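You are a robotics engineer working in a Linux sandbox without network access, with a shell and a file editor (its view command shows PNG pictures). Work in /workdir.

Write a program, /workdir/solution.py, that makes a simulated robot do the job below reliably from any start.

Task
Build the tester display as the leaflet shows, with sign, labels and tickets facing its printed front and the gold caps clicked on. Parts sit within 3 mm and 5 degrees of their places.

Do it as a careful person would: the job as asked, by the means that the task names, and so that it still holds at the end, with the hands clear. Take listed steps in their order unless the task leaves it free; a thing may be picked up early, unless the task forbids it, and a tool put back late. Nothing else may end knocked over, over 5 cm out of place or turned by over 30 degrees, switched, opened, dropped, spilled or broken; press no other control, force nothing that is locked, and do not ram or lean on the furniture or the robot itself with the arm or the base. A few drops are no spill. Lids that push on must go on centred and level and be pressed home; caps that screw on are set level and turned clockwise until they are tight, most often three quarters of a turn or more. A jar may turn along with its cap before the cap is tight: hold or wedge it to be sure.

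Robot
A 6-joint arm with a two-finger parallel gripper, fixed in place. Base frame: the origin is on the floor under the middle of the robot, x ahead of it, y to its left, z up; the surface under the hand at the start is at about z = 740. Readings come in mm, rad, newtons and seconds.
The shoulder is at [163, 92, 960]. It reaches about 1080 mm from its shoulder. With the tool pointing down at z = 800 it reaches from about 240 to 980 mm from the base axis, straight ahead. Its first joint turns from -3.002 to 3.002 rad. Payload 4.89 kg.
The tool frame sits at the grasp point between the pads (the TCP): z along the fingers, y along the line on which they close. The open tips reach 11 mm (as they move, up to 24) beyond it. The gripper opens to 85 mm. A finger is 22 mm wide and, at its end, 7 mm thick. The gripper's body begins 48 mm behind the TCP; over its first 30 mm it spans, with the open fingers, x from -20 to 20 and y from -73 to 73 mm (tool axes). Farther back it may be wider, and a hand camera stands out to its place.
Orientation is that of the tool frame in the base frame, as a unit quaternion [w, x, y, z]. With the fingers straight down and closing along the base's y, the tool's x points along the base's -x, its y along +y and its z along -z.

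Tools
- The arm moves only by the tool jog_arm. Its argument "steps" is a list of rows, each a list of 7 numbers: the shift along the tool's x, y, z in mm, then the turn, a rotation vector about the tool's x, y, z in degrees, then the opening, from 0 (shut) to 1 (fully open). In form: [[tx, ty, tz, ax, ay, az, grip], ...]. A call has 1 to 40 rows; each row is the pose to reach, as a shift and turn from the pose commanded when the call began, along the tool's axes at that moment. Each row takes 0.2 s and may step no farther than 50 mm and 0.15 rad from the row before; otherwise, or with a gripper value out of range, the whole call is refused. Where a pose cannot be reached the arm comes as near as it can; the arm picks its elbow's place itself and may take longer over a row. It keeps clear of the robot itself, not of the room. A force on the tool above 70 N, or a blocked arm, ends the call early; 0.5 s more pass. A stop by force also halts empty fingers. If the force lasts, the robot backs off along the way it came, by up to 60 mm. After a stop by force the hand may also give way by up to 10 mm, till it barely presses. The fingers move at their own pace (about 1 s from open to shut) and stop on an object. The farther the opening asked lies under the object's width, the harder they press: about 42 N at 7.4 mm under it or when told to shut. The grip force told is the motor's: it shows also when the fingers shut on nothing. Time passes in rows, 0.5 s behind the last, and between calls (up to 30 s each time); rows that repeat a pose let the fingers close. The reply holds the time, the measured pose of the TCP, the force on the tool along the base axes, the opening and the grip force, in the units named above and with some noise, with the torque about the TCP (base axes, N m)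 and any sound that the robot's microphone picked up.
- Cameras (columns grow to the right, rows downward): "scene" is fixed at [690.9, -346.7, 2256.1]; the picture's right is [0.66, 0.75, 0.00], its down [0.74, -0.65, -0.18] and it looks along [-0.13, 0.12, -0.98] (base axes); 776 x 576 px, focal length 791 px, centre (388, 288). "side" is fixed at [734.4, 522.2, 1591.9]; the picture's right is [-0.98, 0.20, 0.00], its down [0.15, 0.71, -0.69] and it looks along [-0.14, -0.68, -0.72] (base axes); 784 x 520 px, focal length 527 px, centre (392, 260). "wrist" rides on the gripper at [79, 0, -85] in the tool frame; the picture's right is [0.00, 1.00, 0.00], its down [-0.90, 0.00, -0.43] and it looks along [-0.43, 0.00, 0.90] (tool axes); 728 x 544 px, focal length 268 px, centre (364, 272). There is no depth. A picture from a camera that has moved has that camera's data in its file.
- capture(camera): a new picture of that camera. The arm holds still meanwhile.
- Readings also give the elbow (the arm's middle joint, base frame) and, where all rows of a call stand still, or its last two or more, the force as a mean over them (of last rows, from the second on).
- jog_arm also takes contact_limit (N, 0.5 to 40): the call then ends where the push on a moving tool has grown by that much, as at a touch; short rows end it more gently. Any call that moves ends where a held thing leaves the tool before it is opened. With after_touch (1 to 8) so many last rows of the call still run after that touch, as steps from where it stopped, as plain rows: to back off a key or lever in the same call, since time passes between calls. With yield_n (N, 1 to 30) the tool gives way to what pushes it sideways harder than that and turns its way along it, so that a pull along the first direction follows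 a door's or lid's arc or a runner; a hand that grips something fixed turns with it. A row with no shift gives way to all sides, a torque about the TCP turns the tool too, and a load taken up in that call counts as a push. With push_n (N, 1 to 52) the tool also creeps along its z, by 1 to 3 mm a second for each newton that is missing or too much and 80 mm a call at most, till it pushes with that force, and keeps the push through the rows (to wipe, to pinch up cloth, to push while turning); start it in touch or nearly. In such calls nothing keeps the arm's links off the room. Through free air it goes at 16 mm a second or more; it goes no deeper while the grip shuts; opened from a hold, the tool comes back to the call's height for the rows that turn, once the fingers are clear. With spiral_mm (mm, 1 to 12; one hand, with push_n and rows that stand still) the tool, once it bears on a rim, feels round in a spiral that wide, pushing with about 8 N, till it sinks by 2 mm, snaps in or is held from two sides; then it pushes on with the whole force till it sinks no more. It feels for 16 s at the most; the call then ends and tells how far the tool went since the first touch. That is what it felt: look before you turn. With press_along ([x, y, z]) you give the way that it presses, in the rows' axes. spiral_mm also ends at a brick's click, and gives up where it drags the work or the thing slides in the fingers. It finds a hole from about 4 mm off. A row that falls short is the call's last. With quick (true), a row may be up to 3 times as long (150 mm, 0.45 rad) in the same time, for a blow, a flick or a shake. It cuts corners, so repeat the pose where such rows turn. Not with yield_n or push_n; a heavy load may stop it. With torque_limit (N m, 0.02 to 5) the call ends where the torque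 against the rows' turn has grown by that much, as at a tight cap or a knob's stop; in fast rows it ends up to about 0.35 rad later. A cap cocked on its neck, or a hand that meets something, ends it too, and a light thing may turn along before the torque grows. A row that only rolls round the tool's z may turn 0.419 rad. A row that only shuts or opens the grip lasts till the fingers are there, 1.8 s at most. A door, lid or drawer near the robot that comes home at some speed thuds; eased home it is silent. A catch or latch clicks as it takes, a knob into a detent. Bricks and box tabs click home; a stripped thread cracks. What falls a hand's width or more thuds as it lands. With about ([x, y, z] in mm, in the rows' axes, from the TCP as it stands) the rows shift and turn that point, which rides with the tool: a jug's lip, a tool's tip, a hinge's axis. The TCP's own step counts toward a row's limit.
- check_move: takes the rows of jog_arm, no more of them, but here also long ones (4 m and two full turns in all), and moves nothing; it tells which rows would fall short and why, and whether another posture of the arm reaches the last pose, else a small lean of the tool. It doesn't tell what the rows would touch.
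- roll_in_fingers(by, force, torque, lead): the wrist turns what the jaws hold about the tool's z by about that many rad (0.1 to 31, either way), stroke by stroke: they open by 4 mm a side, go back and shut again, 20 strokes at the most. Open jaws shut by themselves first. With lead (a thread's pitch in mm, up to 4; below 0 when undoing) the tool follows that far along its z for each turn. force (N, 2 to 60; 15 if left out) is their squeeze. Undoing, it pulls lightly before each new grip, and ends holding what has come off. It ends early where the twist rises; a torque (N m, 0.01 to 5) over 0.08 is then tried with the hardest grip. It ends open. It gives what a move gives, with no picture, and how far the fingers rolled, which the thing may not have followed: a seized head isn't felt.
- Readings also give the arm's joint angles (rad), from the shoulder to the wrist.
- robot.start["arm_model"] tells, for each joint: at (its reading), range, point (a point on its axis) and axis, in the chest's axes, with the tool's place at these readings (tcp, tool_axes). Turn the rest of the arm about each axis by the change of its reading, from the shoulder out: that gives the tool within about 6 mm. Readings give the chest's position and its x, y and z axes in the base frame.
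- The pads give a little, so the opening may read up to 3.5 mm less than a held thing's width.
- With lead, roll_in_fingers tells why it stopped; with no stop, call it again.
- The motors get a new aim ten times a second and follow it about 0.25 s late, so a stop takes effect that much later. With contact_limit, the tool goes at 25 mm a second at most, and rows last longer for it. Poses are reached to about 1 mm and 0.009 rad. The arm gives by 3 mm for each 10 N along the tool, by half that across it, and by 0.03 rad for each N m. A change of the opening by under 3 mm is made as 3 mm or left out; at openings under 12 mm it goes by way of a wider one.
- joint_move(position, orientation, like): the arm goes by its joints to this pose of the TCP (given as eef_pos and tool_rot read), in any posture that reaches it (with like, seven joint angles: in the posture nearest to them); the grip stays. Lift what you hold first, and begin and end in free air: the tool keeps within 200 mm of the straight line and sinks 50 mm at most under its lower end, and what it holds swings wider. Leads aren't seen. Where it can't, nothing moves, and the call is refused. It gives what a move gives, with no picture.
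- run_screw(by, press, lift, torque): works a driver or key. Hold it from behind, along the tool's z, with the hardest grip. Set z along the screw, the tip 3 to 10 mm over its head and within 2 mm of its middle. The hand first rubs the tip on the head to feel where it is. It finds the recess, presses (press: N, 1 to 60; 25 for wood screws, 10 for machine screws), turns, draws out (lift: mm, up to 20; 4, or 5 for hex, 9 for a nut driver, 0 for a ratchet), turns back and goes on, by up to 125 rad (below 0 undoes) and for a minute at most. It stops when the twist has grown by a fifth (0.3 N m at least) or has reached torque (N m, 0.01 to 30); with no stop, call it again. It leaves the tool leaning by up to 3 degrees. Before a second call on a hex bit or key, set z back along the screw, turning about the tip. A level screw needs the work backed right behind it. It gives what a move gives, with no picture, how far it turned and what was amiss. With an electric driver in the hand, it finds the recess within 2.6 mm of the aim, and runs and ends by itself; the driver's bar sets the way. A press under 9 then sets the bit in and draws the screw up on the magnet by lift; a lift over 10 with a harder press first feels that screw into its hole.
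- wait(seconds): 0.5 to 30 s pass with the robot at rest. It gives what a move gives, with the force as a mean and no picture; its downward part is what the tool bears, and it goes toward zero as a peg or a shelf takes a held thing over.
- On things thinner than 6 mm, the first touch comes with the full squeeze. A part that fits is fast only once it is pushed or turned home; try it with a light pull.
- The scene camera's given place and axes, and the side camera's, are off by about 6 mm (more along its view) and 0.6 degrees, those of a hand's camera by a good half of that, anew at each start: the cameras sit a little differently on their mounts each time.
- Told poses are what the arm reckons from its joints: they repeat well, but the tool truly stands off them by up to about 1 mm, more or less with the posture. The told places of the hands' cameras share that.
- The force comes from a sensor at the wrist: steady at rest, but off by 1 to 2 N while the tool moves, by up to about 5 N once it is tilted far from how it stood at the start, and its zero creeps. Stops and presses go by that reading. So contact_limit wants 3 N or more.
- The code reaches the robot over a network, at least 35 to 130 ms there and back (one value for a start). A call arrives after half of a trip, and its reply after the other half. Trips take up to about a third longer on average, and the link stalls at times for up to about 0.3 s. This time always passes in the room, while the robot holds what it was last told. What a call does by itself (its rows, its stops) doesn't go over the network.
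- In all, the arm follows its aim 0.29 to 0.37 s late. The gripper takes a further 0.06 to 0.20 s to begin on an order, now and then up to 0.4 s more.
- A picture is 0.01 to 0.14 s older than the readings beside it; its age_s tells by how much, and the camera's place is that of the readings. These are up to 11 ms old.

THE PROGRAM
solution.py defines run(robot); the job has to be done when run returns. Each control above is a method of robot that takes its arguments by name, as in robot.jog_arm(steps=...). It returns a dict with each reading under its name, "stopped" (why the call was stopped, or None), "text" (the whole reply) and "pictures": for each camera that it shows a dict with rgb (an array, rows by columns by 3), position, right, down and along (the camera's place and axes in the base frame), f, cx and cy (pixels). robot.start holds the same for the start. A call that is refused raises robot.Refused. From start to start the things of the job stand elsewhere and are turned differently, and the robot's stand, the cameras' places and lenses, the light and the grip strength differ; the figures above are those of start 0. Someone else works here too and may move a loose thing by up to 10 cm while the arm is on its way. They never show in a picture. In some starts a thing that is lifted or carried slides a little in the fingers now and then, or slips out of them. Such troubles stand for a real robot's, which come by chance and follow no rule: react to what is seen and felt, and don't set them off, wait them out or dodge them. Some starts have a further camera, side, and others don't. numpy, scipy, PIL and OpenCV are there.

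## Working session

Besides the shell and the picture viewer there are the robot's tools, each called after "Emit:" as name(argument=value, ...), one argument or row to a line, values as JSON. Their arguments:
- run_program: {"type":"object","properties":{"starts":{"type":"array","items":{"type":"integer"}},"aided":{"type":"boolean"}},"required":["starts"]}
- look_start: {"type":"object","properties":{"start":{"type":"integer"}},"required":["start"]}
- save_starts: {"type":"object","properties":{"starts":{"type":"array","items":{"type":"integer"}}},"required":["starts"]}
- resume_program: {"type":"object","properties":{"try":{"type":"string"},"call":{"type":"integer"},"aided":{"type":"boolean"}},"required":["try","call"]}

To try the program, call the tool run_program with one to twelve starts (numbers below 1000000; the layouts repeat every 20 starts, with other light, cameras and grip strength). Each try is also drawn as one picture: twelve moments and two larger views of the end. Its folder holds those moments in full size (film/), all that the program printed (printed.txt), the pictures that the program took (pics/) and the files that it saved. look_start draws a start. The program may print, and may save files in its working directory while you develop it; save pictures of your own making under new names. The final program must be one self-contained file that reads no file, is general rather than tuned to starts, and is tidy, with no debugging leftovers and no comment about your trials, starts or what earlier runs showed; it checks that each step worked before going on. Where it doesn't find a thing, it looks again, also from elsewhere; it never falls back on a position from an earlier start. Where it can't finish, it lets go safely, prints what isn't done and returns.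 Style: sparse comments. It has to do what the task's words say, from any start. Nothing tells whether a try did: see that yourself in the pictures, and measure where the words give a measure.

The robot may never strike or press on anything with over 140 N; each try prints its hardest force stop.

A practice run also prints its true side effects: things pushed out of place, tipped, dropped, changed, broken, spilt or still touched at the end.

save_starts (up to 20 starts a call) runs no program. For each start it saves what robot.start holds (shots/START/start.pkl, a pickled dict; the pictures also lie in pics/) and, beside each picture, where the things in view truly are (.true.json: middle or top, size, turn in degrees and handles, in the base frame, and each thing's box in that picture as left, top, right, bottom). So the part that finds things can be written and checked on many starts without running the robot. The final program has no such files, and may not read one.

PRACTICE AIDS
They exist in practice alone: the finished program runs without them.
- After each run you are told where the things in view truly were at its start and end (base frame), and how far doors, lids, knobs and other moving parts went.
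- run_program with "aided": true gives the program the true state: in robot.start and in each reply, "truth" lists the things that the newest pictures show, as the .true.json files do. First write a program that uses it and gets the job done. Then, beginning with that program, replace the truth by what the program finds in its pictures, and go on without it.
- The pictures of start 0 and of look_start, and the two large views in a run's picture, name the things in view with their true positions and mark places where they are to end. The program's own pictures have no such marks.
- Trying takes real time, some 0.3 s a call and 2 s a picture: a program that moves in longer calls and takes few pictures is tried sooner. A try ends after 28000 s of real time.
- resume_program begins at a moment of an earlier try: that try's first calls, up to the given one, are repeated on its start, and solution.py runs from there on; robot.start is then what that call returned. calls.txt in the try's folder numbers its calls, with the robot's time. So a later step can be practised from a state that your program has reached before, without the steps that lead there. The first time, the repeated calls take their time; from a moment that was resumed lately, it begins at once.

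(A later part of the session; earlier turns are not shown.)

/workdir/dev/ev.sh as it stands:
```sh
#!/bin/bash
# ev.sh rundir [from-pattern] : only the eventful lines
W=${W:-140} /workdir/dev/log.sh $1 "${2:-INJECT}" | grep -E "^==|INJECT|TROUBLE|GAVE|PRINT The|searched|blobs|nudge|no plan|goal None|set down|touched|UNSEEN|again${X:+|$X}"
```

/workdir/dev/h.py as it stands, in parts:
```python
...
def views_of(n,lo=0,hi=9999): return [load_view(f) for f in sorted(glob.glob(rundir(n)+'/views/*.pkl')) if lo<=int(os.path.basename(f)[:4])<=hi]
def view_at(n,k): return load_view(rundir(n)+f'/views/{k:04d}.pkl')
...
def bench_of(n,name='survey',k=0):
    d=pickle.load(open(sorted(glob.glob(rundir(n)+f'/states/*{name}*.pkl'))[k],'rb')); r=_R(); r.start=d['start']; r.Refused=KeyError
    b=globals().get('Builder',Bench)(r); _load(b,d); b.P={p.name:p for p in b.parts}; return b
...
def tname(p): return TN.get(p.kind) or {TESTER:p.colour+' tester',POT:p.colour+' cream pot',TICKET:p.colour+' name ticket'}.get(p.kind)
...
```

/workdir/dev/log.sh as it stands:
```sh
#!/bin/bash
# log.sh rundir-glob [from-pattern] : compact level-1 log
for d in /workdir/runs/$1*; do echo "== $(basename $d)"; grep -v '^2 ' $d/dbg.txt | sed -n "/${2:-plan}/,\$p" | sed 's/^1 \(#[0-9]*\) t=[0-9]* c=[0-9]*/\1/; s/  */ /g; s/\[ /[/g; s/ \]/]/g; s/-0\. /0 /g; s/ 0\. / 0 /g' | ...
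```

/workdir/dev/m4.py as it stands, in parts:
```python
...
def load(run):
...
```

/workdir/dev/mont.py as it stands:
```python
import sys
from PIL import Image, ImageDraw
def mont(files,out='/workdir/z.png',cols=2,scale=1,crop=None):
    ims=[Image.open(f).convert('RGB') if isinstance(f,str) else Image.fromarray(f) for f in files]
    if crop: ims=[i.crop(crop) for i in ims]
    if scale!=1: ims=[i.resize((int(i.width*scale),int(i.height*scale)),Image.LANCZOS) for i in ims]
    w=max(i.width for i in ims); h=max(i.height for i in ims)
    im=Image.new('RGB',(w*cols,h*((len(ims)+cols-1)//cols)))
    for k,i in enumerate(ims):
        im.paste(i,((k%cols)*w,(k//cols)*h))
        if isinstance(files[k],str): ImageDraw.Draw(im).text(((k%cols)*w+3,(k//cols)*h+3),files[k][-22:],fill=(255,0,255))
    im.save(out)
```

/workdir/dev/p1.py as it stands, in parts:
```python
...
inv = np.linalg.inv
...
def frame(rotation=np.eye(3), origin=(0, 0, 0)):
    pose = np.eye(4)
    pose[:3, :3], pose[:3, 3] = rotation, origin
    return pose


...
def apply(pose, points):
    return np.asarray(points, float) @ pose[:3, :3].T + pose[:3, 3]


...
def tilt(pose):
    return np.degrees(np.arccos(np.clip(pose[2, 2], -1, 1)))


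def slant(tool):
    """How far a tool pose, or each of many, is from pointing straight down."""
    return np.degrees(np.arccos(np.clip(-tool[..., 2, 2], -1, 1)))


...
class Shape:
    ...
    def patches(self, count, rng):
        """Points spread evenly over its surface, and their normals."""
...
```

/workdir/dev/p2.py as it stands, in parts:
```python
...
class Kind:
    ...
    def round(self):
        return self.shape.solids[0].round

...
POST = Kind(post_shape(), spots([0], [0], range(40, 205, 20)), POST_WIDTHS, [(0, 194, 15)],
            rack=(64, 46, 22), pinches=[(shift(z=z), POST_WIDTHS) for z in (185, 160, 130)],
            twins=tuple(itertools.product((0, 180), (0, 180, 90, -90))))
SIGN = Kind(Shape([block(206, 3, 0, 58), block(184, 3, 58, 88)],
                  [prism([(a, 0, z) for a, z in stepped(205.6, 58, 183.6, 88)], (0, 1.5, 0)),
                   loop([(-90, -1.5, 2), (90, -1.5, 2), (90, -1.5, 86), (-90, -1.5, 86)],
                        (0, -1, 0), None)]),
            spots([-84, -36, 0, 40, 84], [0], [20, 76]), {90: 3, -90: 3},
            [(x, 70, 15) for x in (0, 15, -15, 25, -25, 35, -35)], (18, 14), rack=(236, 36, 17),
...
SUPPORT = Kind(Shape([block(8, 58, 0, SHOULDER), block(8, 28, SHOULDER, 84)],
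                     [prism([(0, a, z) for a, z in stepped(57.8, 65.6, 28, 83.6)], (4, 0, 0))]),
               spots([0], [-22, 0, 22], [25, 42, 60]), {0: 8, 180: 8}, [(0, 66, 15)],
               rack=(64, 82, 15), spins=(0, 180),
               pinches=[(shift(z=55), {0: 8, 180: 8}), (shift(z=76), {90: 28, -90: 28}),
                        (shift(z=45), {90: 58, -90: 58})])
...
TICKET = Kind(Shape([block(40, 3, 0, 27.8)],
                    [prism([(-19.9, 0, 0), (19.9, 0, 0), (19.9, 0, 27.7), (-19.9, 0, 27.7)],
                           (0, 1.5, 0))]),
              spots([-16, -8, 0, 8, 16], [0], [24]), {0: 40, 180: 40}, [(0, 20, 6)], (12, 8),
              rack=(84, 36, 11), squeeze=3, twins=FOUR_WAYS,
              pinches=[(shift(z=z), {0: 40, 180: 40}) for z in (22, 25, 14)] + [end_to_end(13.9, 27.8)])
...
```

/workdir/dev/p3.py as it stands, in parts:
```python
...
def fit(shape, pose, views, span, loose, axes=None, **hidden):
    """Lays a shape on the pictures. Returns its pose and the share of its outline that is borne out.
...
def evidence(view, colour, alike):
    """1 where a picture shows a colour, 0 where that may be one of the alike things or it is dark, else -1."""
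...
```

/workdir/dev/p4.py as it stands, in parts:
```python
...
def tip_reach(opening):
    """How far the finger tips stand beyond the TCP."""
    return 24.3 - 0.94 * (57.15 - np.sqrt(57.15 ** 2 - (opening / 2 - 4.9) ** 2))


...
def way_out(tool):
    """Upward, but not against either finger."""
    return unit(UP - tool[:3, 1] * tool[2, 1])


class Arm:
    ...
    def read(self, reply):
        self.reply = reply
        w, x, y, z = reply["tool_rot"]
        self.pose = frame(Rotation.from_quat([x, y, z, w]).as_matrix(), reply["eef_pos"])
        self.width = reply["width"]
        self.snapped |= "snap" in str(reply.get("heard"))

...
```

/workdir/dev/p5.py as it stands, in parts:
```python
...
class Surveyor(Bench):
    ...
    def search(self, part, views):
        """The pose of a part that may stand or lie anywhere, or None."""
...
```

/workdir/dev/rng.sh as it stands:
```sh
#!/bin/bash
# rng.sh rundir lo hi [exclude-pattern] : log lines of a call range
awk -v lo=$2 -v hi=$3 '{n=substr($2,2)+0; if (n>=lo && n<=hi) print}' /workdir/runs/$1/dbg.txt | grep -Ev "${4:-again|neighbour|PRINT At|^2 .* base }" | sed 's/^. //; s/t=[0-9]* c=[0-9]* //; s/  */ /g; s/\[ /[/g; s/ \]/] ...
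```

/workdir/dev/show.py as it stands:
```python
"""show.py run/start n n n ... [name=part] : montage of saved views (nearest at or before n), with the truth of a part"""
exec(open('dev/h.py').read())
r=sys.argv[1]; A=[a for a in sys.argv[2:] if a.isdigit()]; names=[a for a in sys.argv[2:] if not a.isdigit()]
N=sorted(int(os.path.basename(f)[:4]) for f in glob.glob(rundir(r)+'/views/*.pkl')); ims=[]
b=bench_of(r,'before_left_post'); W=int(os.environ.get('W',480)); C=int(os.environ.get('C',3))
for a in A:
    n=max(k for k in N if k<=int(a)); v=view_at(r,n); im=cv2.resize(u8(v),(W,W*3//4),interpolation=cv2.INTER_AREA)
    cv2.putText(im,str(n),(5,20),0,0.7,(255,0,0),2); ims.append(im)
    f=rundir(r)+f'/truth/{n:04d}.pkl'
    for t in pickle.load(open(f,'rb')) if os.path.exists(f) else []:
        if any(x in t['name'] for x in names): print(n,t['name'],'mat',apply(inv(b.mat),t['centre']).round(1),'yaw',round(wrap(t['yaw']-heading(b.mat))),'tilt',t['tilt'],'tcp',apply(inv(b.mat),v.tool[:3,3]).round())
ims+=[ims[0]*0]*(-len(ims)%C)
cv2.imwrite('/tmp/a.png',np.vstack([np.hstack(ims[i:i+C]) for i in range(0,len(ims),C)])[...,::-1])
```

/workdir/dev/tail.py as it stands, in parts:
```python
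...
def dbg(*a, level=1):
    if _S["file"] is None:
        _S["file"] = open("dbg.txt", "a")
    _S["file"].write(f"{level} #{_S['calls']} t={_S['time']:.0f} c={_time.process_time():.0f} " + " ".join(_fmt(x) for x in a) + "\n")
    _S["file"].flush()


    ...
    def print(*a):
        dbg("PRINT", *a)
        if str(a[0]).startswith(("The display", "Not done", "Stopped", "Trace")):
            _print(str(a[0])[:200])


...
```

```bash
cd /workdir; N=400 dev/rng.sh 021_start128 895 935 "jog|travel|likely|again" | cut -c1-150 | head -60; python3 dev/show.py 21/128 899 901 903 912 920 1060 1066 1068 1070 "blue name"
```

```text
#905 fit 90.66 0.95 1.13 1.52 -0.67
#905 fit 90.66 0.89 0.66 1.22 -0.67
#905 fit 89.34 0.95 0.72 1.31 -0.67
#905 fit 89.34 1.04 0.77 1.43 -0.67
#905 fit 90.65 0.95 1.13 1.48 -0.67
#905 fit 90.65 0.89 0.66 1.18 -0.67
#905 fit 89.35 0.95 0.72 1.27 -0.66
#905 fit 89.35 1.04 0.77 1.39 -0.67
#905 fit 90.65 0.95 1.13 1.47 -0.65
#905 fit 90.66 0.89 0.66 1.18 -0.65
#905 fit 89.34 0.95 0.72 1.27 -0.65
#905 fit 89.34 1.04 0.77 1.39 -0.65
#905 fit 90.66 0.95 1.13 1.52 -0.67
#905 fit 90.66 0.89 0.66 1.22 -0.67
#905 fit 89.34 0.95 0.72 1.31 -0.66
#905 fit 89.34 1.04 0.77 1.43 -0.67
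#905 searched blue ticket [40. -101.49 1.09] 90.66 0.95
#905 marks blue ticket 0.00 -0.06
#906 no plan blue ticket 1
#906 plan blue ticket width 40 slants 52.50 37.50 yaw 0.41 goal None [374. -126. 4. 0 0 0.] 15.39
#910 hover [0.08 0 -0.62 0 0.08 0.] 1.00
#910 marks blue ticket 0.00 0.00
#914 touched -0.18 True 1.15 [-2.20 -0.60 1.70]
#918 gripped 40.00 [-2.50 -0.40 0.20] [0.05 0.17 -0.01 -0.22 -0.14 0.14]
#921 in hand [-0.47 0.2 -0.06 0 1.11 0.03] [0.73 0.66 0.23 -0.08 -0.10 -0.12 0.60] 40.00
#925 descent [0.00 0.00] 7.30 [2.10 0.40 -0.80] None
#930 descent [0.80 0.00] 7.22 [2.00 0.30 -1.40] None
#933 descent [0.40 0.69] 7.02 [1.90 0.70 -1.20] None
899 blue name ticket mat [  40.1 -101.1    0.3] yaw 1 tilt 90 tcp [  40. -100.  101.]
901 blue name ticket mat [  40.1 -101.1    0.3] yaw 1 tilt 90 tcp [ 40. -37.  78.]
903 blue name ticket mat [  40.1 -101.1    0.3] yaw 1 tilt 90 tcp [  40. -100.  101.]
910 blue name ticket mat [  40.1 -101.1    0.3] yaw 1 tilt 90 tcp [  40. -123.   41.]
910 blue name ticket mat [  40.1 -101.1    0.3] yaw 1 tilt 90 tcp [  40. -123.   41.]
1060 blue name ticket mat [359.1 -21.6  34.3] yaw 0 tilt 176 tcp [359.   1.  55.]
1066 blue name ticket mat [361.2 -22.3  13.3] yaw 0 tilt 180 tcp [359. -21. 114.]
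1068 blue name ticket mat [361.2 -22.3  13.3] yaw 0 tilt 180 tcp [360. -21. 114.]
1070 blue name ticket mat [361.2 -22.3  13.3] yaw 0 tilt 180 tcp [359.  44.  91.]
```

View /tmp/a.png

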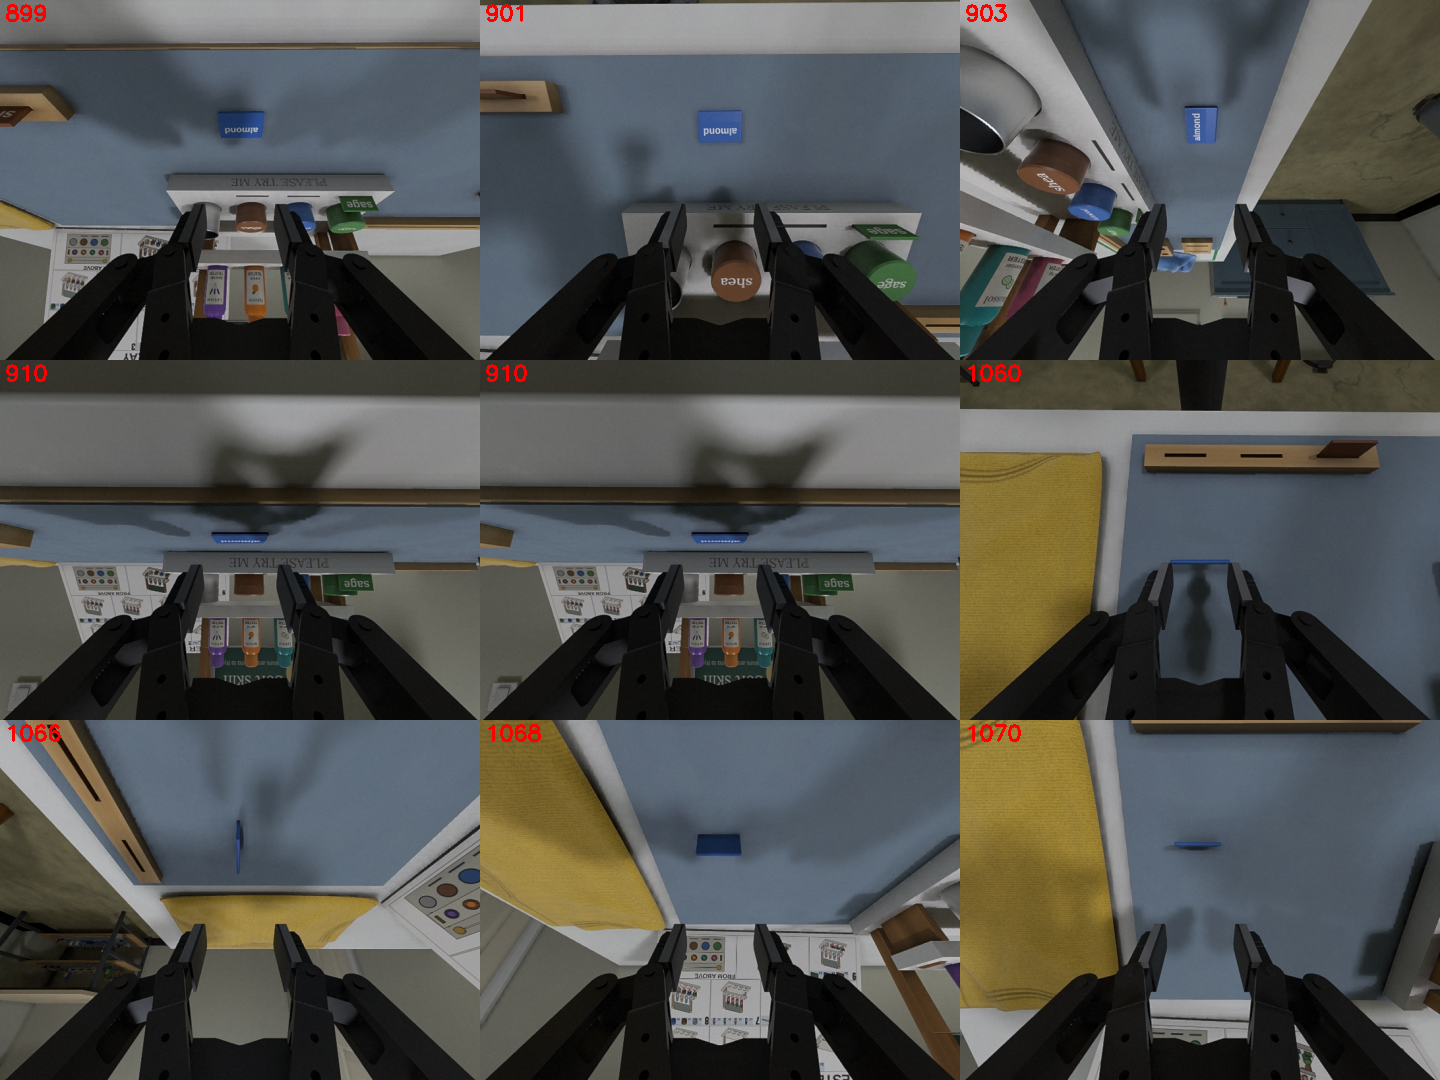

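```bash
cd /workdir
python3 - <<'E'
import glob,re,collections,json
T=json.load(open(glob.glob('/workdir/shots/0/pics/*scene.true.json')[0]))['things']
print({t['name']:t['size'] for t in T})
st=collections.defaultdict(list)
for d in sorted(glob.glob('/workdir/runs/02[01]*')):
    cur=None;n=0;sl=0
    for l in open(d+'/dbg.txt'):
        m=re.search(r' plan (\w+ ?\w*) width \S+ slants (\S+) (\S+) .*goal (\S+)',l)
        if m and n==0: cur=m.group(1).split()[-1]; sl=float(m.group(3)); g=m.group(4)
        if ' descent ' in l: n+=1
        if n and (' SEEN ' in l or 'TROUBLE' in l or 'set down' in l or 'UNSEEN' in l):
            st[cur+(' slant' if sl>25 else '')+(' rack' if g=='None' else '')].append(n); n=0
for k,v in sorted(st.items()): print(k,sorted(collections.Counter(v).items()))
E
sed -n '/def patches/,/^$/p' dev/p1.py
```

```text
{'shelf support': [8.0, 58.0, 86.0], 'grooved post': [20.0, 18.0, 219.0], 'display shelf': [268.0, 56.0, 18.0], 'header sign': [206.0, 3.0, 88.0], 'pink tester': [30.0, 30.0, 88.0], 'teal tester': [30.0, 30.0, 88.0], 'orange tester': [30.0, 30.0, 88.0], 'purple tester': [30.0, 30.0, 88.0], 'green cream pot': [43.0, 43.0, 36.0], 'green name ticket': [40.0, 3.0, 28.0], 'blue cream pot': [43.0, 43.0, 36.0], 'blue name ticket': [40.0, 3.0, 28.0], 'brown cream pot': [43.0, 43.0, 36.0], 'brown name ticket': [40.0, 3.0, 28.0]}
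cap [(1, 22), (5, 1), (53, 1)]
cap rack [(2, 1)]
cup [(1, 7)]
cup rack [(1, 1)]
post [(1, 22)]
post rack [(1, 1)]
post slant [(1, 3)]
post slant rack [(1, 11), (2, 1), (3, 1), (5, 1), (6, 1), (17, 1), (53, 1)]
pot [(1, 23)]
shelf [(1, 9)]
shelf rack [(1, 1)]
support [(1, 15), (2, 1)]
support rack [(7, 1)]
support slant [(1, 2), (2, 1), (6, 1), (7, 1)]
tester [(1, 34)]
tester slant [(1, 1)]
ticket [(1, 14), (2, 1), (3, 3), (4, 1), (22, 1)]
ticket rack [(19, 1)]
ticket slant [(53, 1)]
ticket slant rack [(4, 1), (15, 1), (34, 2)]
    def patches(self, count, rng):
        """Points spread evenly over its surface, and their normals."""
        points = rng.uniform(self.skin.min(0) - 1, self.skin.max(0) + 1, (90 * count, 3))
        points = points[np.abs(self.distance(points)) < 0.6]
        slopes = [self.distance(points + 0.1 * way) - self.distance(points) for way in np.eye(3)]
        normals = unit(np.stack(slopes, 1))
        outer = self.distance(points + 2 * normals) > 1
        return points[outer][:count], normals[outer][:count]
```

```bash
cd /workdir; dev/ev.sh 021_start131 | cut -c1-120 | head -50; dev/ev.sh 021_start124 | cut -c1-120 | head -50;  dev/ev.sh 021_start138 "INJECTED blue" | cut -c1-120 | head -40
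```

```text
== 021_start131
#93 INJECTED sign [-306.21 130.36 119.85 -0.09 179.95 -3.71]
#93 TROUBLE a move stopped (injected drop)
#110 blobs [[1.25 [-219. 123. 22.]] [0.12 [117. -162. 10.]] [0.08 [-210. -162. 9.]] [0.04 [-444. -154. 30.]]]
#120 searched sign [-217.66 116.35 23.38] 90.00 0.85
#121 no plan sign 1
#121 plan sign width 58 slants 4.36 7.50 yaw 0.00 goal None [-74. 6. 27. -69. -69. 69.] 24.50
#137 set down -7.25
#149 searched sign [-118.6 5.89 27.7] 89.73 0.82
#163 plan sign width 3 slants 0.00 0.00 yaw 90.03 goal None [-6. 137. 156. 0 0 -0.] 1.00
#182 plan sign width 3 slants 0.00 0.00 yaw 90.00 goal None [-6. 136. 158. 0 0 -0.] 1.00
#307 INJECTED shelf [-39.14 -109. 70.25 -125. 120.39 9.88]
#307 TROUBLE a move stopped (injected drop)
#324 blobs [[0.81 [-24. -101. 10.]] [0.03 [69. -160. 3.]] [0.02 [259. -160. 3.]] [0.02 [-81. -160. 3.]]]
#334 searched shelf [-26.59 -102.58 8.8] 0.00 0.62
#343 searched shelf [-26.35 -102.59 8.97] 0.00 0.62
#350 searched shelf [-26.74 -102.25 8.11] 0.00 0.60
#361 searched shelf [-26.59 -102.53 8.85] 0.00 0.62
#368 touched 7.54 False 1.97 [-0.60 -0.10 1.90]
#369 TROUBLE the fingers met something at the shelf
#385 again shelf 0.62
#391 touched 7.61 False 1.97 [-1.10 0.50 1.30]
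#392 TROUBLE the fingers met something at the shelf
#408 again shelf 0.62
#408 again steel cup 0.69
#415 touched 7.55 False 1.97 [-1.00 0.70 1.90]
#416 TROUBLE the fingers met something at the shelf
#432 again shelf 0.61
#432 again steel cup 0.70
#441 touched 7.88 False 1.97 [-0.80 0.50 1.50]
#442 TROUBLE the fingers met something at the shelf
#442 GAVE UP the shelf can't be put in its place
== 021_start124
#97 INJECTED sign [-285.92 131.06 116.28 169.18 -1.46 -53.12]
#97 TROUBLE a move stopped (injected drop)
#114 again steel cup 0.69
#114 blobs [[1.15 [-295. 114. 20.]] [0.09 [-3. -162. 10.]] [0.07 [-267. -162. 9.]] [0.03 [-442. -154. 28.]]]
#124 searched sign [-301.09 111.41 17.12] 69.41 0.93
#125 no plan sign 1
#125 no plan sign 11
#125 nudge [-228.26 162.55 1.] [-21.28 -14.94 0.] False 10.00
#142 searched sign [-303.45 100.27 14.29] 74.34 0.96
#143 no plan sign 1
#143 plan sign width 58 slants 21.80 15.00 yaw 0.00 goal None [-74. 6. 28. -69. -69. 69.] 24.85
#149 touched 2.18 True 3.38 [0.20 0.60 3.50]
#153 TROUBLE the fingers missed the sign
#170 no plan sign 1
#170 plan sign width 58 slants 21.80 15.00 yaw 0.00 goal None [-74. 5. 28. -69. -69. 69.] 24.83
#185 TROUBLE the fingers missed the sign
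#202 no plan sign 1
#202 plan sign width 58 slants 21.80 15.00 yaw 0.00 goal None [-74. 6. 28. -69. -69. 69.] 27.74
#211 TROUBLE the fingers missed the sign
#228 no plan sign 1
#228 plan sign width 58 slants 15.66 0.00 yaw 0.00 goal None [-74. 5. 28. -69. -69. 69.] 47.57
#238 TROUBLE the fingers missed the sign
#238 GAVE UP the sign can't be put in its place
#261 touched 0.61 True 1.27 [-0.20 0.00 2.40]
#278 PRINT The left cap hasn't clicked.
== 021_start138
#815 INJECTED blue ticket [373.82 -125.39 77.22 127.16 -127.25 -0.07]
#815 TROUBLE a move stopped (injected drop)
#832 blobs [[0.81 [22. -30. 20.]]]
#842 searched blue ticket [22.18 -27.96 14.28] 0.00 0.85
#843 no plan blue ticket 1
#843 no plan blue ticket 62
#843 TROUBLE the hand can't get at the blue ticket
#860 no plan blue ticket 1
#860 no plan blue ticket 62
#860 TROUBLE the hand can't get at the blue ticket
#877 no plan blue ticket 1
#877 no plan blue ticket 62
#877 TROUBLE the hand can't get at the blue ticket
#894 no plan blue ticket 1
#894 no plan blue ticket 62
#894 TROUBLE the hand can't get at the blue ticket
#894 GAVE UP the blue ticket can't be put in its place
#968 PRINT The display is built.
```

```bash
cd /workdir; python3 dev/show.py 21/131 328 330 367 "display shelf"; cp /tmp/a.png /tmp/a1.png; python3 dev/show.py 21/124 136 138 146 sign; cp /tmp/a.png /tmp/a2.png;  python3 dev/show.py 21/138 836 838 842 "blue name"; python3 -c "
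import cv2,numpy as np
cv2.imwrite('/tmp/a.png',np.vstack([cv2.imread(f'/tmp/a{i}.png') for i in ('1','2','')]))"; N=400 dev/rng.sh 021_start124 143 153 "travel|likely|again" | cut -c1-170; N=400 dev/rng.sh 021_start131 334 334 "travel|again" | cut -c1-170
```

```text
328 display shelf mat [ -26.4 -102.4    8.6] yaw -178 tilt 180 tcp [ -27. -175.  195.]
330 display shelf mat [ -26.4 -102.4    8.6] yaw -178 tilt 180 tcp [-27. -39. 198.]
366 display shelf mat [ -26.4 -102.4    8.6] yaw -178 tilt 180 tcp [ -26. -106.   54.]
136 header sign mat [-304.3  100.1   14.3] yaw -2 tilt 74 tcp [-323.   40.  184.]
138 header sign mat [-304.3  100.1   14.3] yaw -2 tilt 74 tcp [-238.   12.  182.]
142 header sign mat [-304.3  100.1   14.3] yaw -2 tilt 74 tcp [-239.   -8.  192.]
836 blue name ticket mat [ 21.4 -28.9  14.1] yaw 0 tilt 0 tcp [ 21. -30. 120.]
838 blue name ticket mat [ 21.4 -28.9  14.1] yaw 0 tilt 0 tcp [ 21.  34. 157.]
842 blue name ticket mat [ 21.4 -28.9  14.1] yaw 0 tilt 0 tcp [ 16. -45. 138.]
#143 jog 1 {} [0.01 -0.23 -0.23 -0.02 0.04 -0.04] [0.20 0.40 -0.60] 0.00 28.80 None 
#143 no plan sign 1
#143 plan sign width 58 slants 21.80 15.00 yaw 0.00 goal None [-74. 6. 28. -69. -69. 69.] 24.85
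#144 jog 1 {} [0.01 -0.23 -0.23 -0.02 0.04 -0.04] [0.30 0.20 -0.90] 72.00 0.00 None 
#145 jog 38 {} [0.67 0.22 0.2 -0.05 0.14 0.05] [-0.90 0.80 1.60] 72.00 0.10 None 
#146 jog 24 {} [0.68 -0.31 -0.07 0.05 -0.05 -0.17] [-0.30 0.60 1.70] 72.00 0.20 None 
#147 hover [0.01 0.11 0.41 0 0.03 -0.01] 0.66
#147 marks sign 0.00 0.00
#147 neighbour left cap 1.00
#147 neighbour right cap 1.00
#147 neighbour right support 1.00
#148 jog 1 {} [-0.09 0.27 0.31 0.06 -0.04 -0.2] [0.20 0.80 1.90] 72.00 0.00 None 
#149 jog 15 {'contact_limit': 6} [0.16 0.33 0.05 0.15 0.01 -0.13] [0.20 0.60 3.50] 72.00 0.10 stopped in row 15: the force on the tool changed by as m
#149 touched 2.18 True 3.38 [0.20 0.60 3.50]
#150 jog 1 {} [-0.08 -0.04 0.23 0.08 -0.03 -0.3] [0.50 0.50 1.60] 72.00 0.00 None 
#151 jog 1 {} [0.7 0.91 -2.04 -0.11 -0.14 0.26] [0.50 0.40 5.00] 48.40 1.50 None 
#151 gripped 48.40 [0.50 0.40 5.00] [1.26 0.9 -4.07 -0.09 -0.15 0.18]
#152 jog 1 {} [0.75 0.97 -2.22 -0.11 -0.14 0.26] [-0.20 1.00 1.60] 72.00 0.00 None 
#153 jog 2 {} [0.05 -0.62 0.74 -0.19 -0.19 0.16] [0.60 0.90 1.10] 72.00 0.10 None 
#153 TROUBLE the fingers missed the sign
#153 PRINT At the sign: the fingers missed the sign.
#334 likely 0 [1.11] 180.00 [512.02 -185.02 759.21]
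#334 likely 0 [1.04] 180.00 [508.04 -189.77 756.91]
#334 likely 0 [1.02] 180.00 [518.96 -177.02 759.59]
#334 likely 1 [1.12] 155.99 [506.86 -192.34 760.97]
#334 likely 1 [1.11] 173.57 [512.3 -183.5 758.71]
#334 likely 1 [1.11] 172.95 [512.12 -183.84 758.84]
#334 likely 1 [1.1] 156.89 [512. -185.22 766.25]
#334 likely 1 [1.09] 158.39 [517.98 -175.82 758.67]
#334 fit 180.00 0.00 1.11 0.56 0.76
#334 fit 180.00 0.00 1.04 0.52 -1.54
#334 fit 180.00 0.00 1.02 0.51 1.14
#334 fit 155.99 0.00 1.12 0.52 -4.48
#334 fit 173.57 0.00 1.11 0.52 -4.50
#334 fit 172.95 0.00 1.11 0.51 -4.49
#334 fit 156.89 0.00 1.10 0.51 -4.47
#334 fit 158.39 0.00 1.09 0.51 -4.50
#334 fit 0.13 0.62 0.85 1.05 -0.31
#334 searched shelf [-26.59 -102.58 8.8] 0.00 0.62
#334 marks shelf 0.00 0.00
```

View /tmp/a.png

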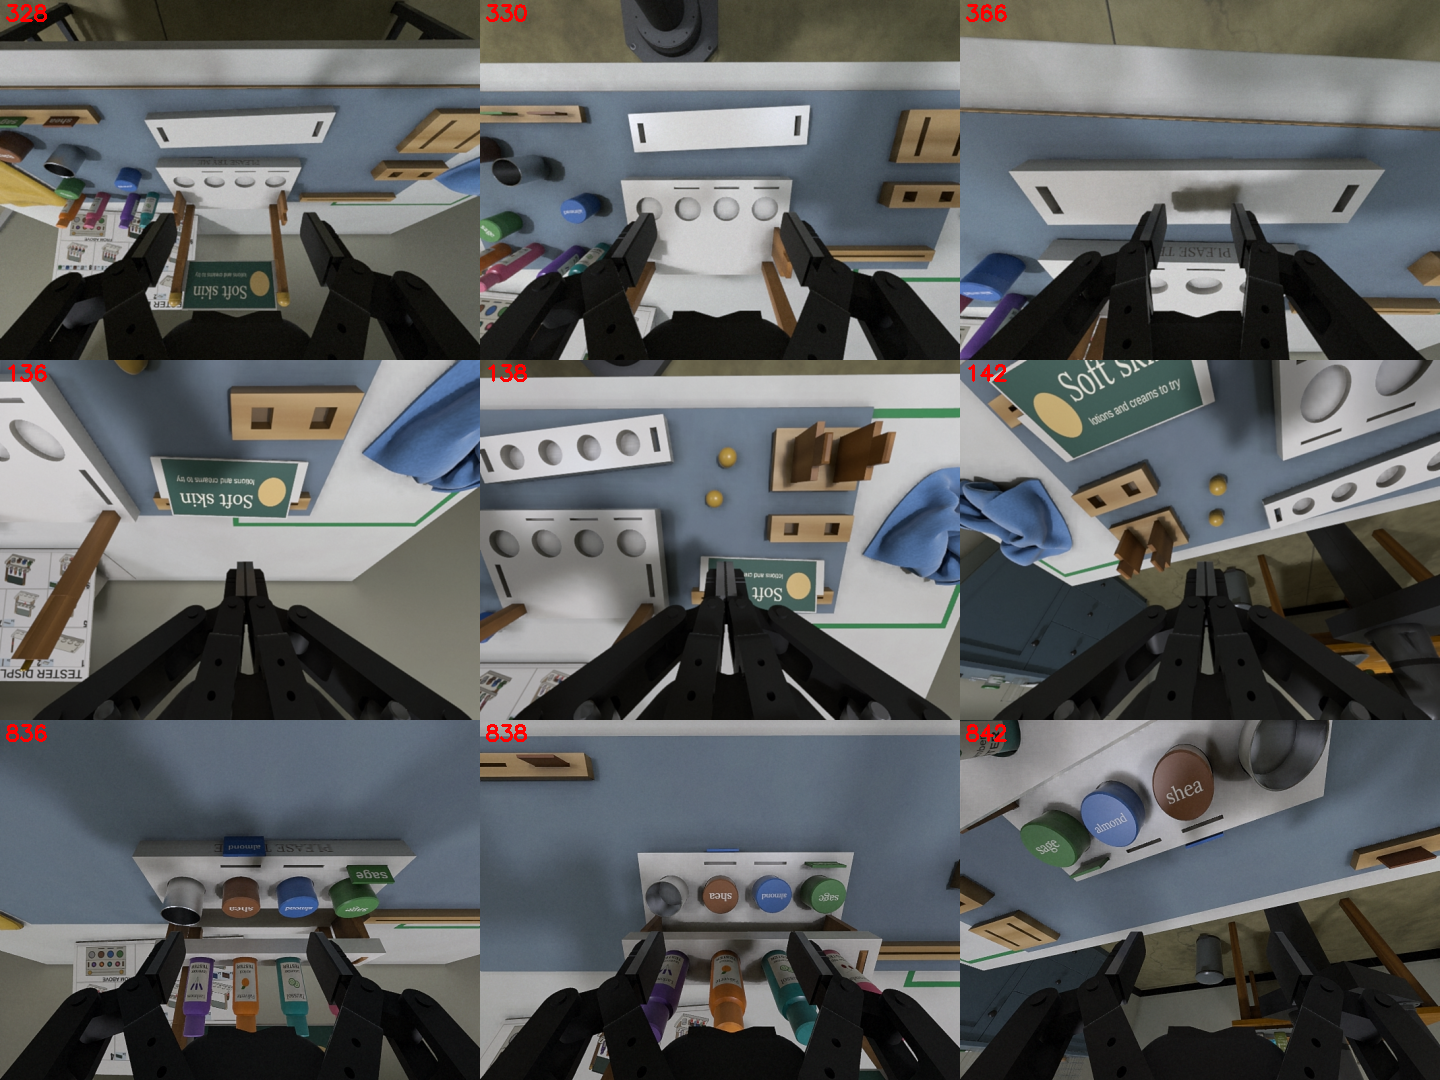

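```bash
cd /workdir; grep -H "doesn't go in" runs/02[01]*/dbg.txt | grep TROUBLE | cut -c1-120; grep -c "descent" runs/02[01]*/dbg.txt | tr '\n' ' '; for r in runs/02[01]*; do awk -v r=$r '/ plan .* ticket/{p=$0;n=0} / descent /{n++; l=$2} / SEEN .* ticket/{ if(n>2) print r,l,n; n=0}' $r/dbg.txt; done
```

```text
runs/020_start112/dbg.txt:1 #492 t=818 c=95 TROUBLE the left cap doesn't go in
runs/020_start119/dbg.txt:1 #1086 t=1850 c=201 TROUBLE the brown ticket doesn't go in
runs/021_start120/dbg.txt:1 #386 t=613 c=100 TROUBLE the right post doesn't go in
runs/020_start107/dbg.txt:4 runs/020_start110/dbg.txt:24 runs/020_start112/dbg.txt:60 runs/020_start113/dbg.txt:41 runs/020_start115/dbg.txt:19 runs/020_start119/dbg.txt:74 runs/021_start120/dbg.txt:79 runs/021_start124/dbg.txt:3 runs/021_start128/dbg.txt:109 runs/021_start129/dbg.txt:27 runs/021_start131/dbg.txt:6 runs/021_start136/dbg.txt:23 runs/021_start137/dbg.txt:35 runs/021_start138/dbg.txt:28 runs/020_start113 #655 3
runs/020_start113 #802 22
runs/020_start119 #738 4
runs/021_start128 #797 3
runs/021_start137 #873 3
```

```bash
cd /workdir; N=400 dev/rng.sh 020_start113 700 802 "jog|travel|likely|again|fit |neigh" | cut -c1-130 | head -40; N=400 dev/rng.sh 020_start119 850 905 "jog|travel|likely|again|fit |neigh" | cut -c1-130 | head -20;  N=400 dev/rng.sh 020_start119 905 1086 "jog|travel|likely|again|fit |neigh|descent" | cut -c1-130 | head -20
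```

```text
#701 hover [0.05 -0.4 0.09 0 -0.38 0.67] 0.84
#701 marks blue ticket 0.33 0.00
#706 gripped 40.00 [-0.10 -0.10 0.10] [-0.01 -0.29 -0.09 0.04 -0.13 -0.14]
#709 in hand [-0.18 -0.21 -0.81 0.03 -0.03 -0.06] [0.68 0.56 0.63 -0.08 -0.10 -0.12 0.53] 40.00
#709 base [-0.05 0.19 -0.44 0 0. 0.] 0.95
#713 descent [0.00 0.00] 8.63 [0.10 0.30 0.40] None
#716 descent [0.80 0.00] 8.20 [0.10 0.40 1.10] None
#719 descent [0.40 0.69] 8.00 [-0.40 0.40 0.60] None
#725 descent [-0.40 0.69] 7.96 [-0.50 -0.20 0.80] None
#728 descent [-0.80 0.00] 7.84 [-0.30 0.30 0.50] None
#732 descent [-0.40 -0.69] 7.19 [0.20 0.30 0.00] None
#737 descent [0.40 -0.69] 8.10 [-0.40 0.10 0.40] None
#741 in hand [-0.08 -0.12 -0.12 -0.04 -0.07 -0.02] [0.70 0.64 0.64 -0.08 -0.10 -0.12 0.55] 40.00
#741 base [0.04 0.06 0.14 0 0. -0.02] 0.96
#745 descent [0.00 0.00] 8.45 [0.30 0.50 1.30] None
#751 descent [0.80 0.00] 8.04 [0.20 0.60 0.90] None
#754 descent [0.40 0.69] 7.90 [0.00 0.10 0.90] None
#760 descent [-0.40 0.69] 7.96 [-0.20 0.00 0.60] None
#763 descent [-0.80 0.00] 7.90 [0.20 0.00 0.40] None
#766 descent [-0.40 -0.69] 7.60 [-0.20 0.10 0.40] None
#769 descent [0.40 -0.69] 7.69 [-0.10 0.50 0.70] None
#774 descent [1.60 0.00] 8.70 [-0.40 0.20 0.80] None
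#780 descent [1.29 0.94] 8.32 [0.10 0.10 1.60] None
#783 descent [0.49 1.52] 7.70 [0.20 0.10 1.20] None
#786 descent [-0.49 1.52] 8.28 [0.20 0.40 1.40] None
#789 descent [-1.29 0.94] 7.69 [-0.10 0.30 0.80] None
#795 descent [-1.60 0.00] 7.80 [0.10 0.40 0.50] None
#799 descent [-1.29 -0.94] 8.36 [0.20 0.10 0.80] None
#802 descent [-0.49 -1.52] -0.25 [0.40 -0.50 1.50] None
#852 descent [0.40 0.69] 7.90 [-1.90 -0.40 -0.90] None
#858 descent [-0.40 0.69] 5.82 [-2.10 -0.20 -0.80] None
#861 descent [-0.80 0.00] 11.17 [-2.20 0.10 -1.30] None
#864 descent [-0.40 -0.69] 11.08 [-2.20 -0.60 -0.30] None
#867 descent [0.40 -0.69] 11.10 [-1.70 -0.30 -1.10] None
#871 in hand [0.29 -0.05 0.02 -0.04 -0.31 -0.02] [0.83 0.78 0.77 -0.08 -0.10 -0.12 -0.15] 39.90
#871 base [0.09 -0.13 0.08 0 0 0.01] 0.91
#876 descent [0.00 0.00] 7.25 [-3.00 -0.20 -0.90] None
#879 descent [0.80 0.00] 7.90 [-2.40 0.00 0.00] None
#885 descent [0.40 0.69] 8.20 [-2.40 0.20 0.30] None
#891 descent [-0.40 0.69] 8.09 [-3.10 -0.40 0.00] None
#894 descent [-0.80 0.00] 8.01 [-3.00 -0.30 -1.20] None
#899 descent [-0.40 -0.69] 8.00 [-2.50 0.40 -0.90] None
#903 descent [0.40 -0.69] 8.00 [-2.30 0.10 -0.60] None
#922 push 5.32 [-1.80 -0.10 -0.60]
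#928 push 5.19 [-1.40 0.00 -0.20]
#960 in hand [0.36 -0.06 0.08 -0.04 -0.36 -0.02] [0.84 0.84 0.80 -0.08 -0.10 -0.12 -0.15] 39.90
#960 base [0.01 0.23 -0.06 0 0 0.15] 0.94
#1086 TROUBLE the brown ticket doesn't go in
#1086 PRINT At the brown ticket: the brown ticket doesn't go in.
```

```bash
cd /workdir; export OMP_NUM_THREADS=1 OPENBLAS_NUM_THREADS=1; cat > /tmp/t.py <<'E'
exec(open('dev/h.py').read())
import re
LEVEL=0
for d in sorted(glob.glob('runs/018*')+glob.glob('runs/02[01]*')):
    r=f"{int(d[5:8])}/{d.split('start')[1]}"
    log=[l for l in open(d+'/dbg.txt')]
    last=-99
    for st in sorted(os.listdir(d+'/states')):
        if 'inspected' in st and 'ticket' in st:
            n=int(st[:4])
            b=bench_of(r,st[:-4]); v=view_at(r,n); p=b.held
            ds=[]
            for l in log:
                k=int(re.search(r'#(\d+)',l).group(1)) if l[:3] in('1 #','2 #') else 0
                if k>n:
                    if ' descent ' in l: ds.append(l.split('descent')[1].split(']')[0]+'] '+l.split(']')[1].split()[0])
                    if 'SEEN' in l or 'in hand' in l or 'TROUBLE' in l: break
            before=v.tool@b.hold; nominal=v.tool@inv(b.grasp.tool)
            tips=tip_reach(40); up,across=way_out(v.tool),v.tool[:3,1]
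            axes=frame(np.c_[np.cross(across,up),across,up],apply(nominal,(0,0,24)))
            pose,share=fit(TICKET.shape,nominal,[v],(1,0,0,0,6,0),(1.0,0.4,0.25,0.4,5,0.6),axes)
            s0=fit(TICKET.shape,before,[v],np.zeros(6),np.zeros(6))[1]
            T=[t['tilt'] for t in pickle.load(open(d+f'/truth/{n:04d}.pkl','rb')) if t['name']==tname(p)] if os.path.exists(d+f'/truth/{n:04d}.pkl') else ''
            print(r,n,'slant',round(slant(v.tool)),'foot moved',(inv(before)@pose)[:3,3].round(1),'tilt',round(tilt(pose),1),T,'share',round(s0,2),round(share,2),len(ds),ds[-1:] )
E
python3 /tmp/t.py 2>&1 | head -50
```

```text
18/14 429 slant 0 foot moved [-0.   0.1  0.5] tilt 1.2 [0] share 0.76 0.76 1 [' [0.00 0.00] 0.37']
18/14 454 slant 0 foot moved [-0.   0.2  0.2] tilt 1.0 [0] share 0.95 0.84 5 [' [-0.80 0.00] -0.26']
18/14 500 slant 0 foot moved [-0.1 -0.1  0.8] tilt 1.3 [0] share 0.78 0.75 3 [' [0.40 0.69] -0.46']
18/28 488 slant 0 foot moved [-0.   0.4 -0.2] tilt 0.6 [0] share 0.66 0.73 1 [' [0.00 0.00] -0.15']
18/28 512 slant 0 foot moved [ 0.   0.5 -0.3] tilt 0.9 [0] share 0.65 0.88 1 [' [0.00 0.00] -0.23']
18/28 533 slant 0 foot moved [ 0.1 -0.   0.8] tilt 1.4 [0] share 0.71 0.6 1 [' [0.00 0.00] -0.47']
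18/7 462 slant 0 foot moved [ 0.1 -0.9  1.6] tilt 1.7 [0] share 0.82 0.63 7 [' [0.40 -0.69] 6.18']
18/7 498 slant 1 foot moved [ 0.1 -1.3  1.3] tilt 1.3 [3] share 0.61 0.67 16 [' [0.49 -1.52] 4.36']
20/110 623 slant 0 foot moved [0.  0.1 0.4] tilt 1.0 [0] share 0.71 0.7 1 [' [0.00 0.00] -0.00']
20/110 649 slant 0 foot moved [-0.   0.3  0.1] tilt 1.0 [0] share 0.87 0.96 1 [' [0.00 0.00] -0.56']
20/110 673 slant 0 foot moved [0.  0.1 0.5] tilt 1.2 [0] share 0.88 0.83 1 [' [0.00 0.00] -0.01']
20/113 642 slant 0 foot moved [-0.  -0.   0.5] tilt 1.3 [0] share 0.75 0.77 3 [' [0.40 0.69] 0.30']
20/113 709 slant 23 foot moved [-0.   1.4  0.7] tilt 5.8 [0] share 0.67 0.69 7 [' [0.40 -0.69] 8.10']
20/113 741 slant 23 foot moved [-0.1  1.2  0.8] tilt 5.2 [0] share 0.69 0.7 15 [' [-0.49 -1.52] -0.25']
20/113 819 slant 0 foot moved [-0.   0.5  0.1] tilt 1.5 [0] share 0.76 0.82 1 [' [0.00 0.00] -0.21']
20/115 924 slant 0 foot moved [-0.   0.1  0.3] tilt 1.3 [0] share 0.98 0.91 2 [' [0.80 0.00] 1.09']
20/115 955 slant 0 foot moved [-0.   0.3  0.2] tilt 1.1 [0] share 0.88 0.87 1 [' [0.00 0.00] 0.11']
20/115 978 slant 0 foot moved [-0.1  0.   1. ] tilt 1.8 [0] share 0.76 0.73 1 [' [0.00 0.00] 0.19']
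20/119 717 slant 0 foot moved [-0.   0.6  0.1] tilt 1.4 [0] share 0.73 0.8 4 [' [-0.40 0.69] 0.40']
20/119 755 slant 0 foot moved [-0.   0.3  0.2] tilt 1.0 [0] share 0.88 0.8 1 [' [0.00 0.00] 0.01']
20/119 841 slant 60 foot moved [ 0.   0.7 -0. ] tilt 2.0 [1] share 0.79 0.84 7 [' [0.40 -0.69] 11.10']
20/119 871 slant 60 foot moved [-0.   0.4 -0.1] tilt 1.4 [0] share 0.83 0.88 17 [' [1.29 -0.94] 7.70']
20/119 960 slant 59 foot moved [-0.1 -0.  -0.2] tilt 1.1 [0] share 0.83 0.81 29 [' [2.17 -1.25] 11.07']
21/128 785 slant 0 foot moved [ 0.1 -0.7  1. ] tilt 2.3 [4] share 0.86 0.73 3 [' [0.40 0.69] 0.80']
21/128 1353 slant 0 foot moved [ 0.2 -1.7  3.4] tilt 3.5 [180] share 0.9 0.58 7 [' [0.40 -0.69] 7.90']
21/128 1390 slant 1 foot moved [ 0.2 -1.9  3.2] tilt 4.1 [179] share 0.97 0.6 2 [' [0.80 0.00] 8.10']
21/136 763 slant 0 foot moved [0.  0.4 0.1] tilt 1.1 [0] share 0.74 0.77 1 [' [0.00 0.00] 0.39']
21/136 790 slant 0 foot moved [ 0.  -0.2  0.8] tilt 0.9 [1] share 0.96 0.76 1 [' [0.00 0.00] 0.02']
21/136 814 slant 0 foot moved [ 0.  -0.1  0.7] tilt 1.1 [0] share 0.85 0.73 1 [' [0.00 0.00] -0.11']
21/137 826 slant 0 foot moved [-0.   0.2  0.3] tilt 1.1 [0] share 0.91 0.9 1 [' [0.00 0.00] -0.50']
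21/137 854 slant 0 foot moved [-0.  -0.9  1.7] tilt 2.0 [0] share 0.92 0.77 3 [' [0.40 0.69] -0.10']
21/137 890 slant 0 foot moved [0.  0.1 0.6] tilt 1.1 [0] share 0.86 0.88 1 [' [0.00 0.00] -0.78']
21/138 792 slant 0 foot moved [-0.1  0.2  0.2] tilt 1.3 [0] share 0.86 0.7 1 [' [0.00 0.00] 0.09']
21/138 928 slant 0 foot moved [-0.1  0.6  0.3] tilt 2.0 [1] share 0.77 0.74 1 [' [0.00 0.00] -0.62']
```

```bash
cd /workdir; export OMP_NUM_THREADS=1 OPENBLAS_NUM_THREADS=1; cat > /tmp/t.py <<'E'
exec(open('dev/h.py').read())
rng=np.random.default_rng(0)
for k in (TICKET,SIGN,SUPPORT,POST):
    p,n=k.shape.patches(150,rng); print(len(p),collections.Counter(map(tuple,n.round().astype(int).tolist())).most_common(8))
b=bench_of('21/128','0905_searched'); V=views_of('21/128',894,905); p=b.P['blue ticket']
im=[ (evidence(v,'blue',[])*127+128).astype(np.uint8)[150:300,280:450] for v in V]
cv2.imwrite('/tmp/a.png',np.hstack(im))
E
python3 /tmp/t.py; cat dev/find_t.py; cat dev/np_t.py
```

```text
150 [((0, 1, 0), 66), ((0, -1, 0), 57), ((0, 0, -1), 9), ((0, 0, 1), 9), ((-1, 0, 0), 5), ((1, 0, 0), 3), ((1, 1, 0), 1)]
150 [((0, 1, 0), 76), ((0, -1, 0), 68), ((0, 0, 1), 2), ((-1, 0, 0), 2), ((0, 0, -1), 2)]
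150 [((1, 0, 0), 59), ((-1, 0, 0), 55), ((0, -1, 0), 13), ((0, 0, -1), 7), ((0, 0, 1), 7), ((0, 1, 0), 7), ((1, 0, 1), 1), ((-1, 0, -1), 1)]
150 [((0, 1, 0), 48), ((1, 0, 0), 39), ((-1, 0, 0), 29), ((0, -1, 0), 25), ((0, 0, -1), 7), ((0, 0, 1), 1), ((0, 1, 1), 1)]
"""find_t.py [set|r:n ...] : replay close searches"""
exec(open('dev/h.py').read())
LEVEL=int(os.environ.get('L',0)); rows=[]
SETS=json.load(open('dev/sets.json'))
args=[c for a in sys.argv[1:] for c in SETS.get(a,a).split()]
def one(arg):
    r,n=arg.split(':'); n=int(n); f=glob.glob(rundir(r)+f'/states/{n:04d}_searched*')[0]; name=os.path.basename(f)[14:-4].replace('_',' ')
    b=bench_of(r,f'{n:04d}_searched'); p=b.P[name]; p.pose=None
    close=views_of(r,n-14,n)[-b.extra.get('close',5):]; m=b.extra['middle'].copy()
    if p.kind is SIGN and r.startswith('19'): m[2]=min(m[2],b.mat[2,3]+35)
    t=time.time(); pose,sh=b.scrutinise(p,close,m); out=f'{arg} {name} {len(close)}v {time.time()-t:.0f}s share {sh:.2f}'
    if pose is None: return out,None
    tf=rundir(r)+f'/truth/{n:04d}.pkl'; out+=f' tilt {tilt(pose):.0f}'
    T=[t for t in pickle.load(open(tf,'rb')) if t['name']==tname(p)] if os.path.exists(tf) else []
    if T:
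        mid=apply(pose,(0,0,p.kind.shape.height/2)); t=min(T,key=lambda t:norm(mid-t['centre'])); out+=f" true {t['tilt']} err {(mid-t['centre']).round(1)}"
    else: out+=f' at {apply(inv(b.mat)@pose,p.kind.shape.middle).round()}'
    ims=[]
    for v in (close*2)[:int(os.environ.get('NV',2))]:
        S=int(min(200,p.kind.shape.radius*1.35*268/norm(v.camera[:3,3]-m)+6)); ims.append(cv2.resize(overlay(v,p.kind.shape,pose,S,max(1,110//S)),(190,190),interpolation=cv2.INTER_AREA))
    im=np.hstack(ims); cv2.putText(im,arg,(3,14),0,.5,(255,255,0),1)
    return out,im
if __name__=='__main__':
    import multiprocessing as mp
    res=mp.Pool(2).map(one,args,1) if len(args)>1 and not LEVEL else map(one,args)
    for out,im in res:
        print(out)
        if im is not None: rows.append(im)
    C=max(1,8//int(os.environ.get('NV',2)))
    if rows:
        rows+=[rows[0]*0]*(-len(rows)%C); cv2.imwrite('/tmp/a.png',np.vstack([np.hstack(rows[i:i+C]) for i in range(0,len(rows),C)])[...,::-1])
exec(open('dev/h.py').read())
A=sys.argv[1:] or ['19/5:201:right_cap','19/3:642:pink_tester','19/1:1812:green_ticket','19/3:1753:brown_ticket','19/3:1816:brown_ticket']
for a in A:
    r,n,name=a.split(':'); b=bench_of(r,f'{int(n):04d}_before'); p=b.P[name.replace('_',' ')]
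    print('==',a,untwist(inv(b.mat)@p.pose),'tilt',round(tilt(p.pose)))
    for k in range(4):
        t=time.time(); f=b.next_move(p); print(f'  {time.time()-t:.0f}s')
        if not f:
            for pt,st,top in b.nudges(p):
                try: tool=b.fingertips_at(p,pt,st); break
                except NoWay: pass
            else: print('  STUCK'); break
            print('  nudge',apply(inv(b.mat),pt).round(),(st@b.mat[:3,:3]).round(),top,round(slant(tool)),f'{time.time()-t:.0f}s'); p.pose=shift(*st)@p.pose
        elif f[1].spin is not None: break
        else: p.pose=f[1].pose
```

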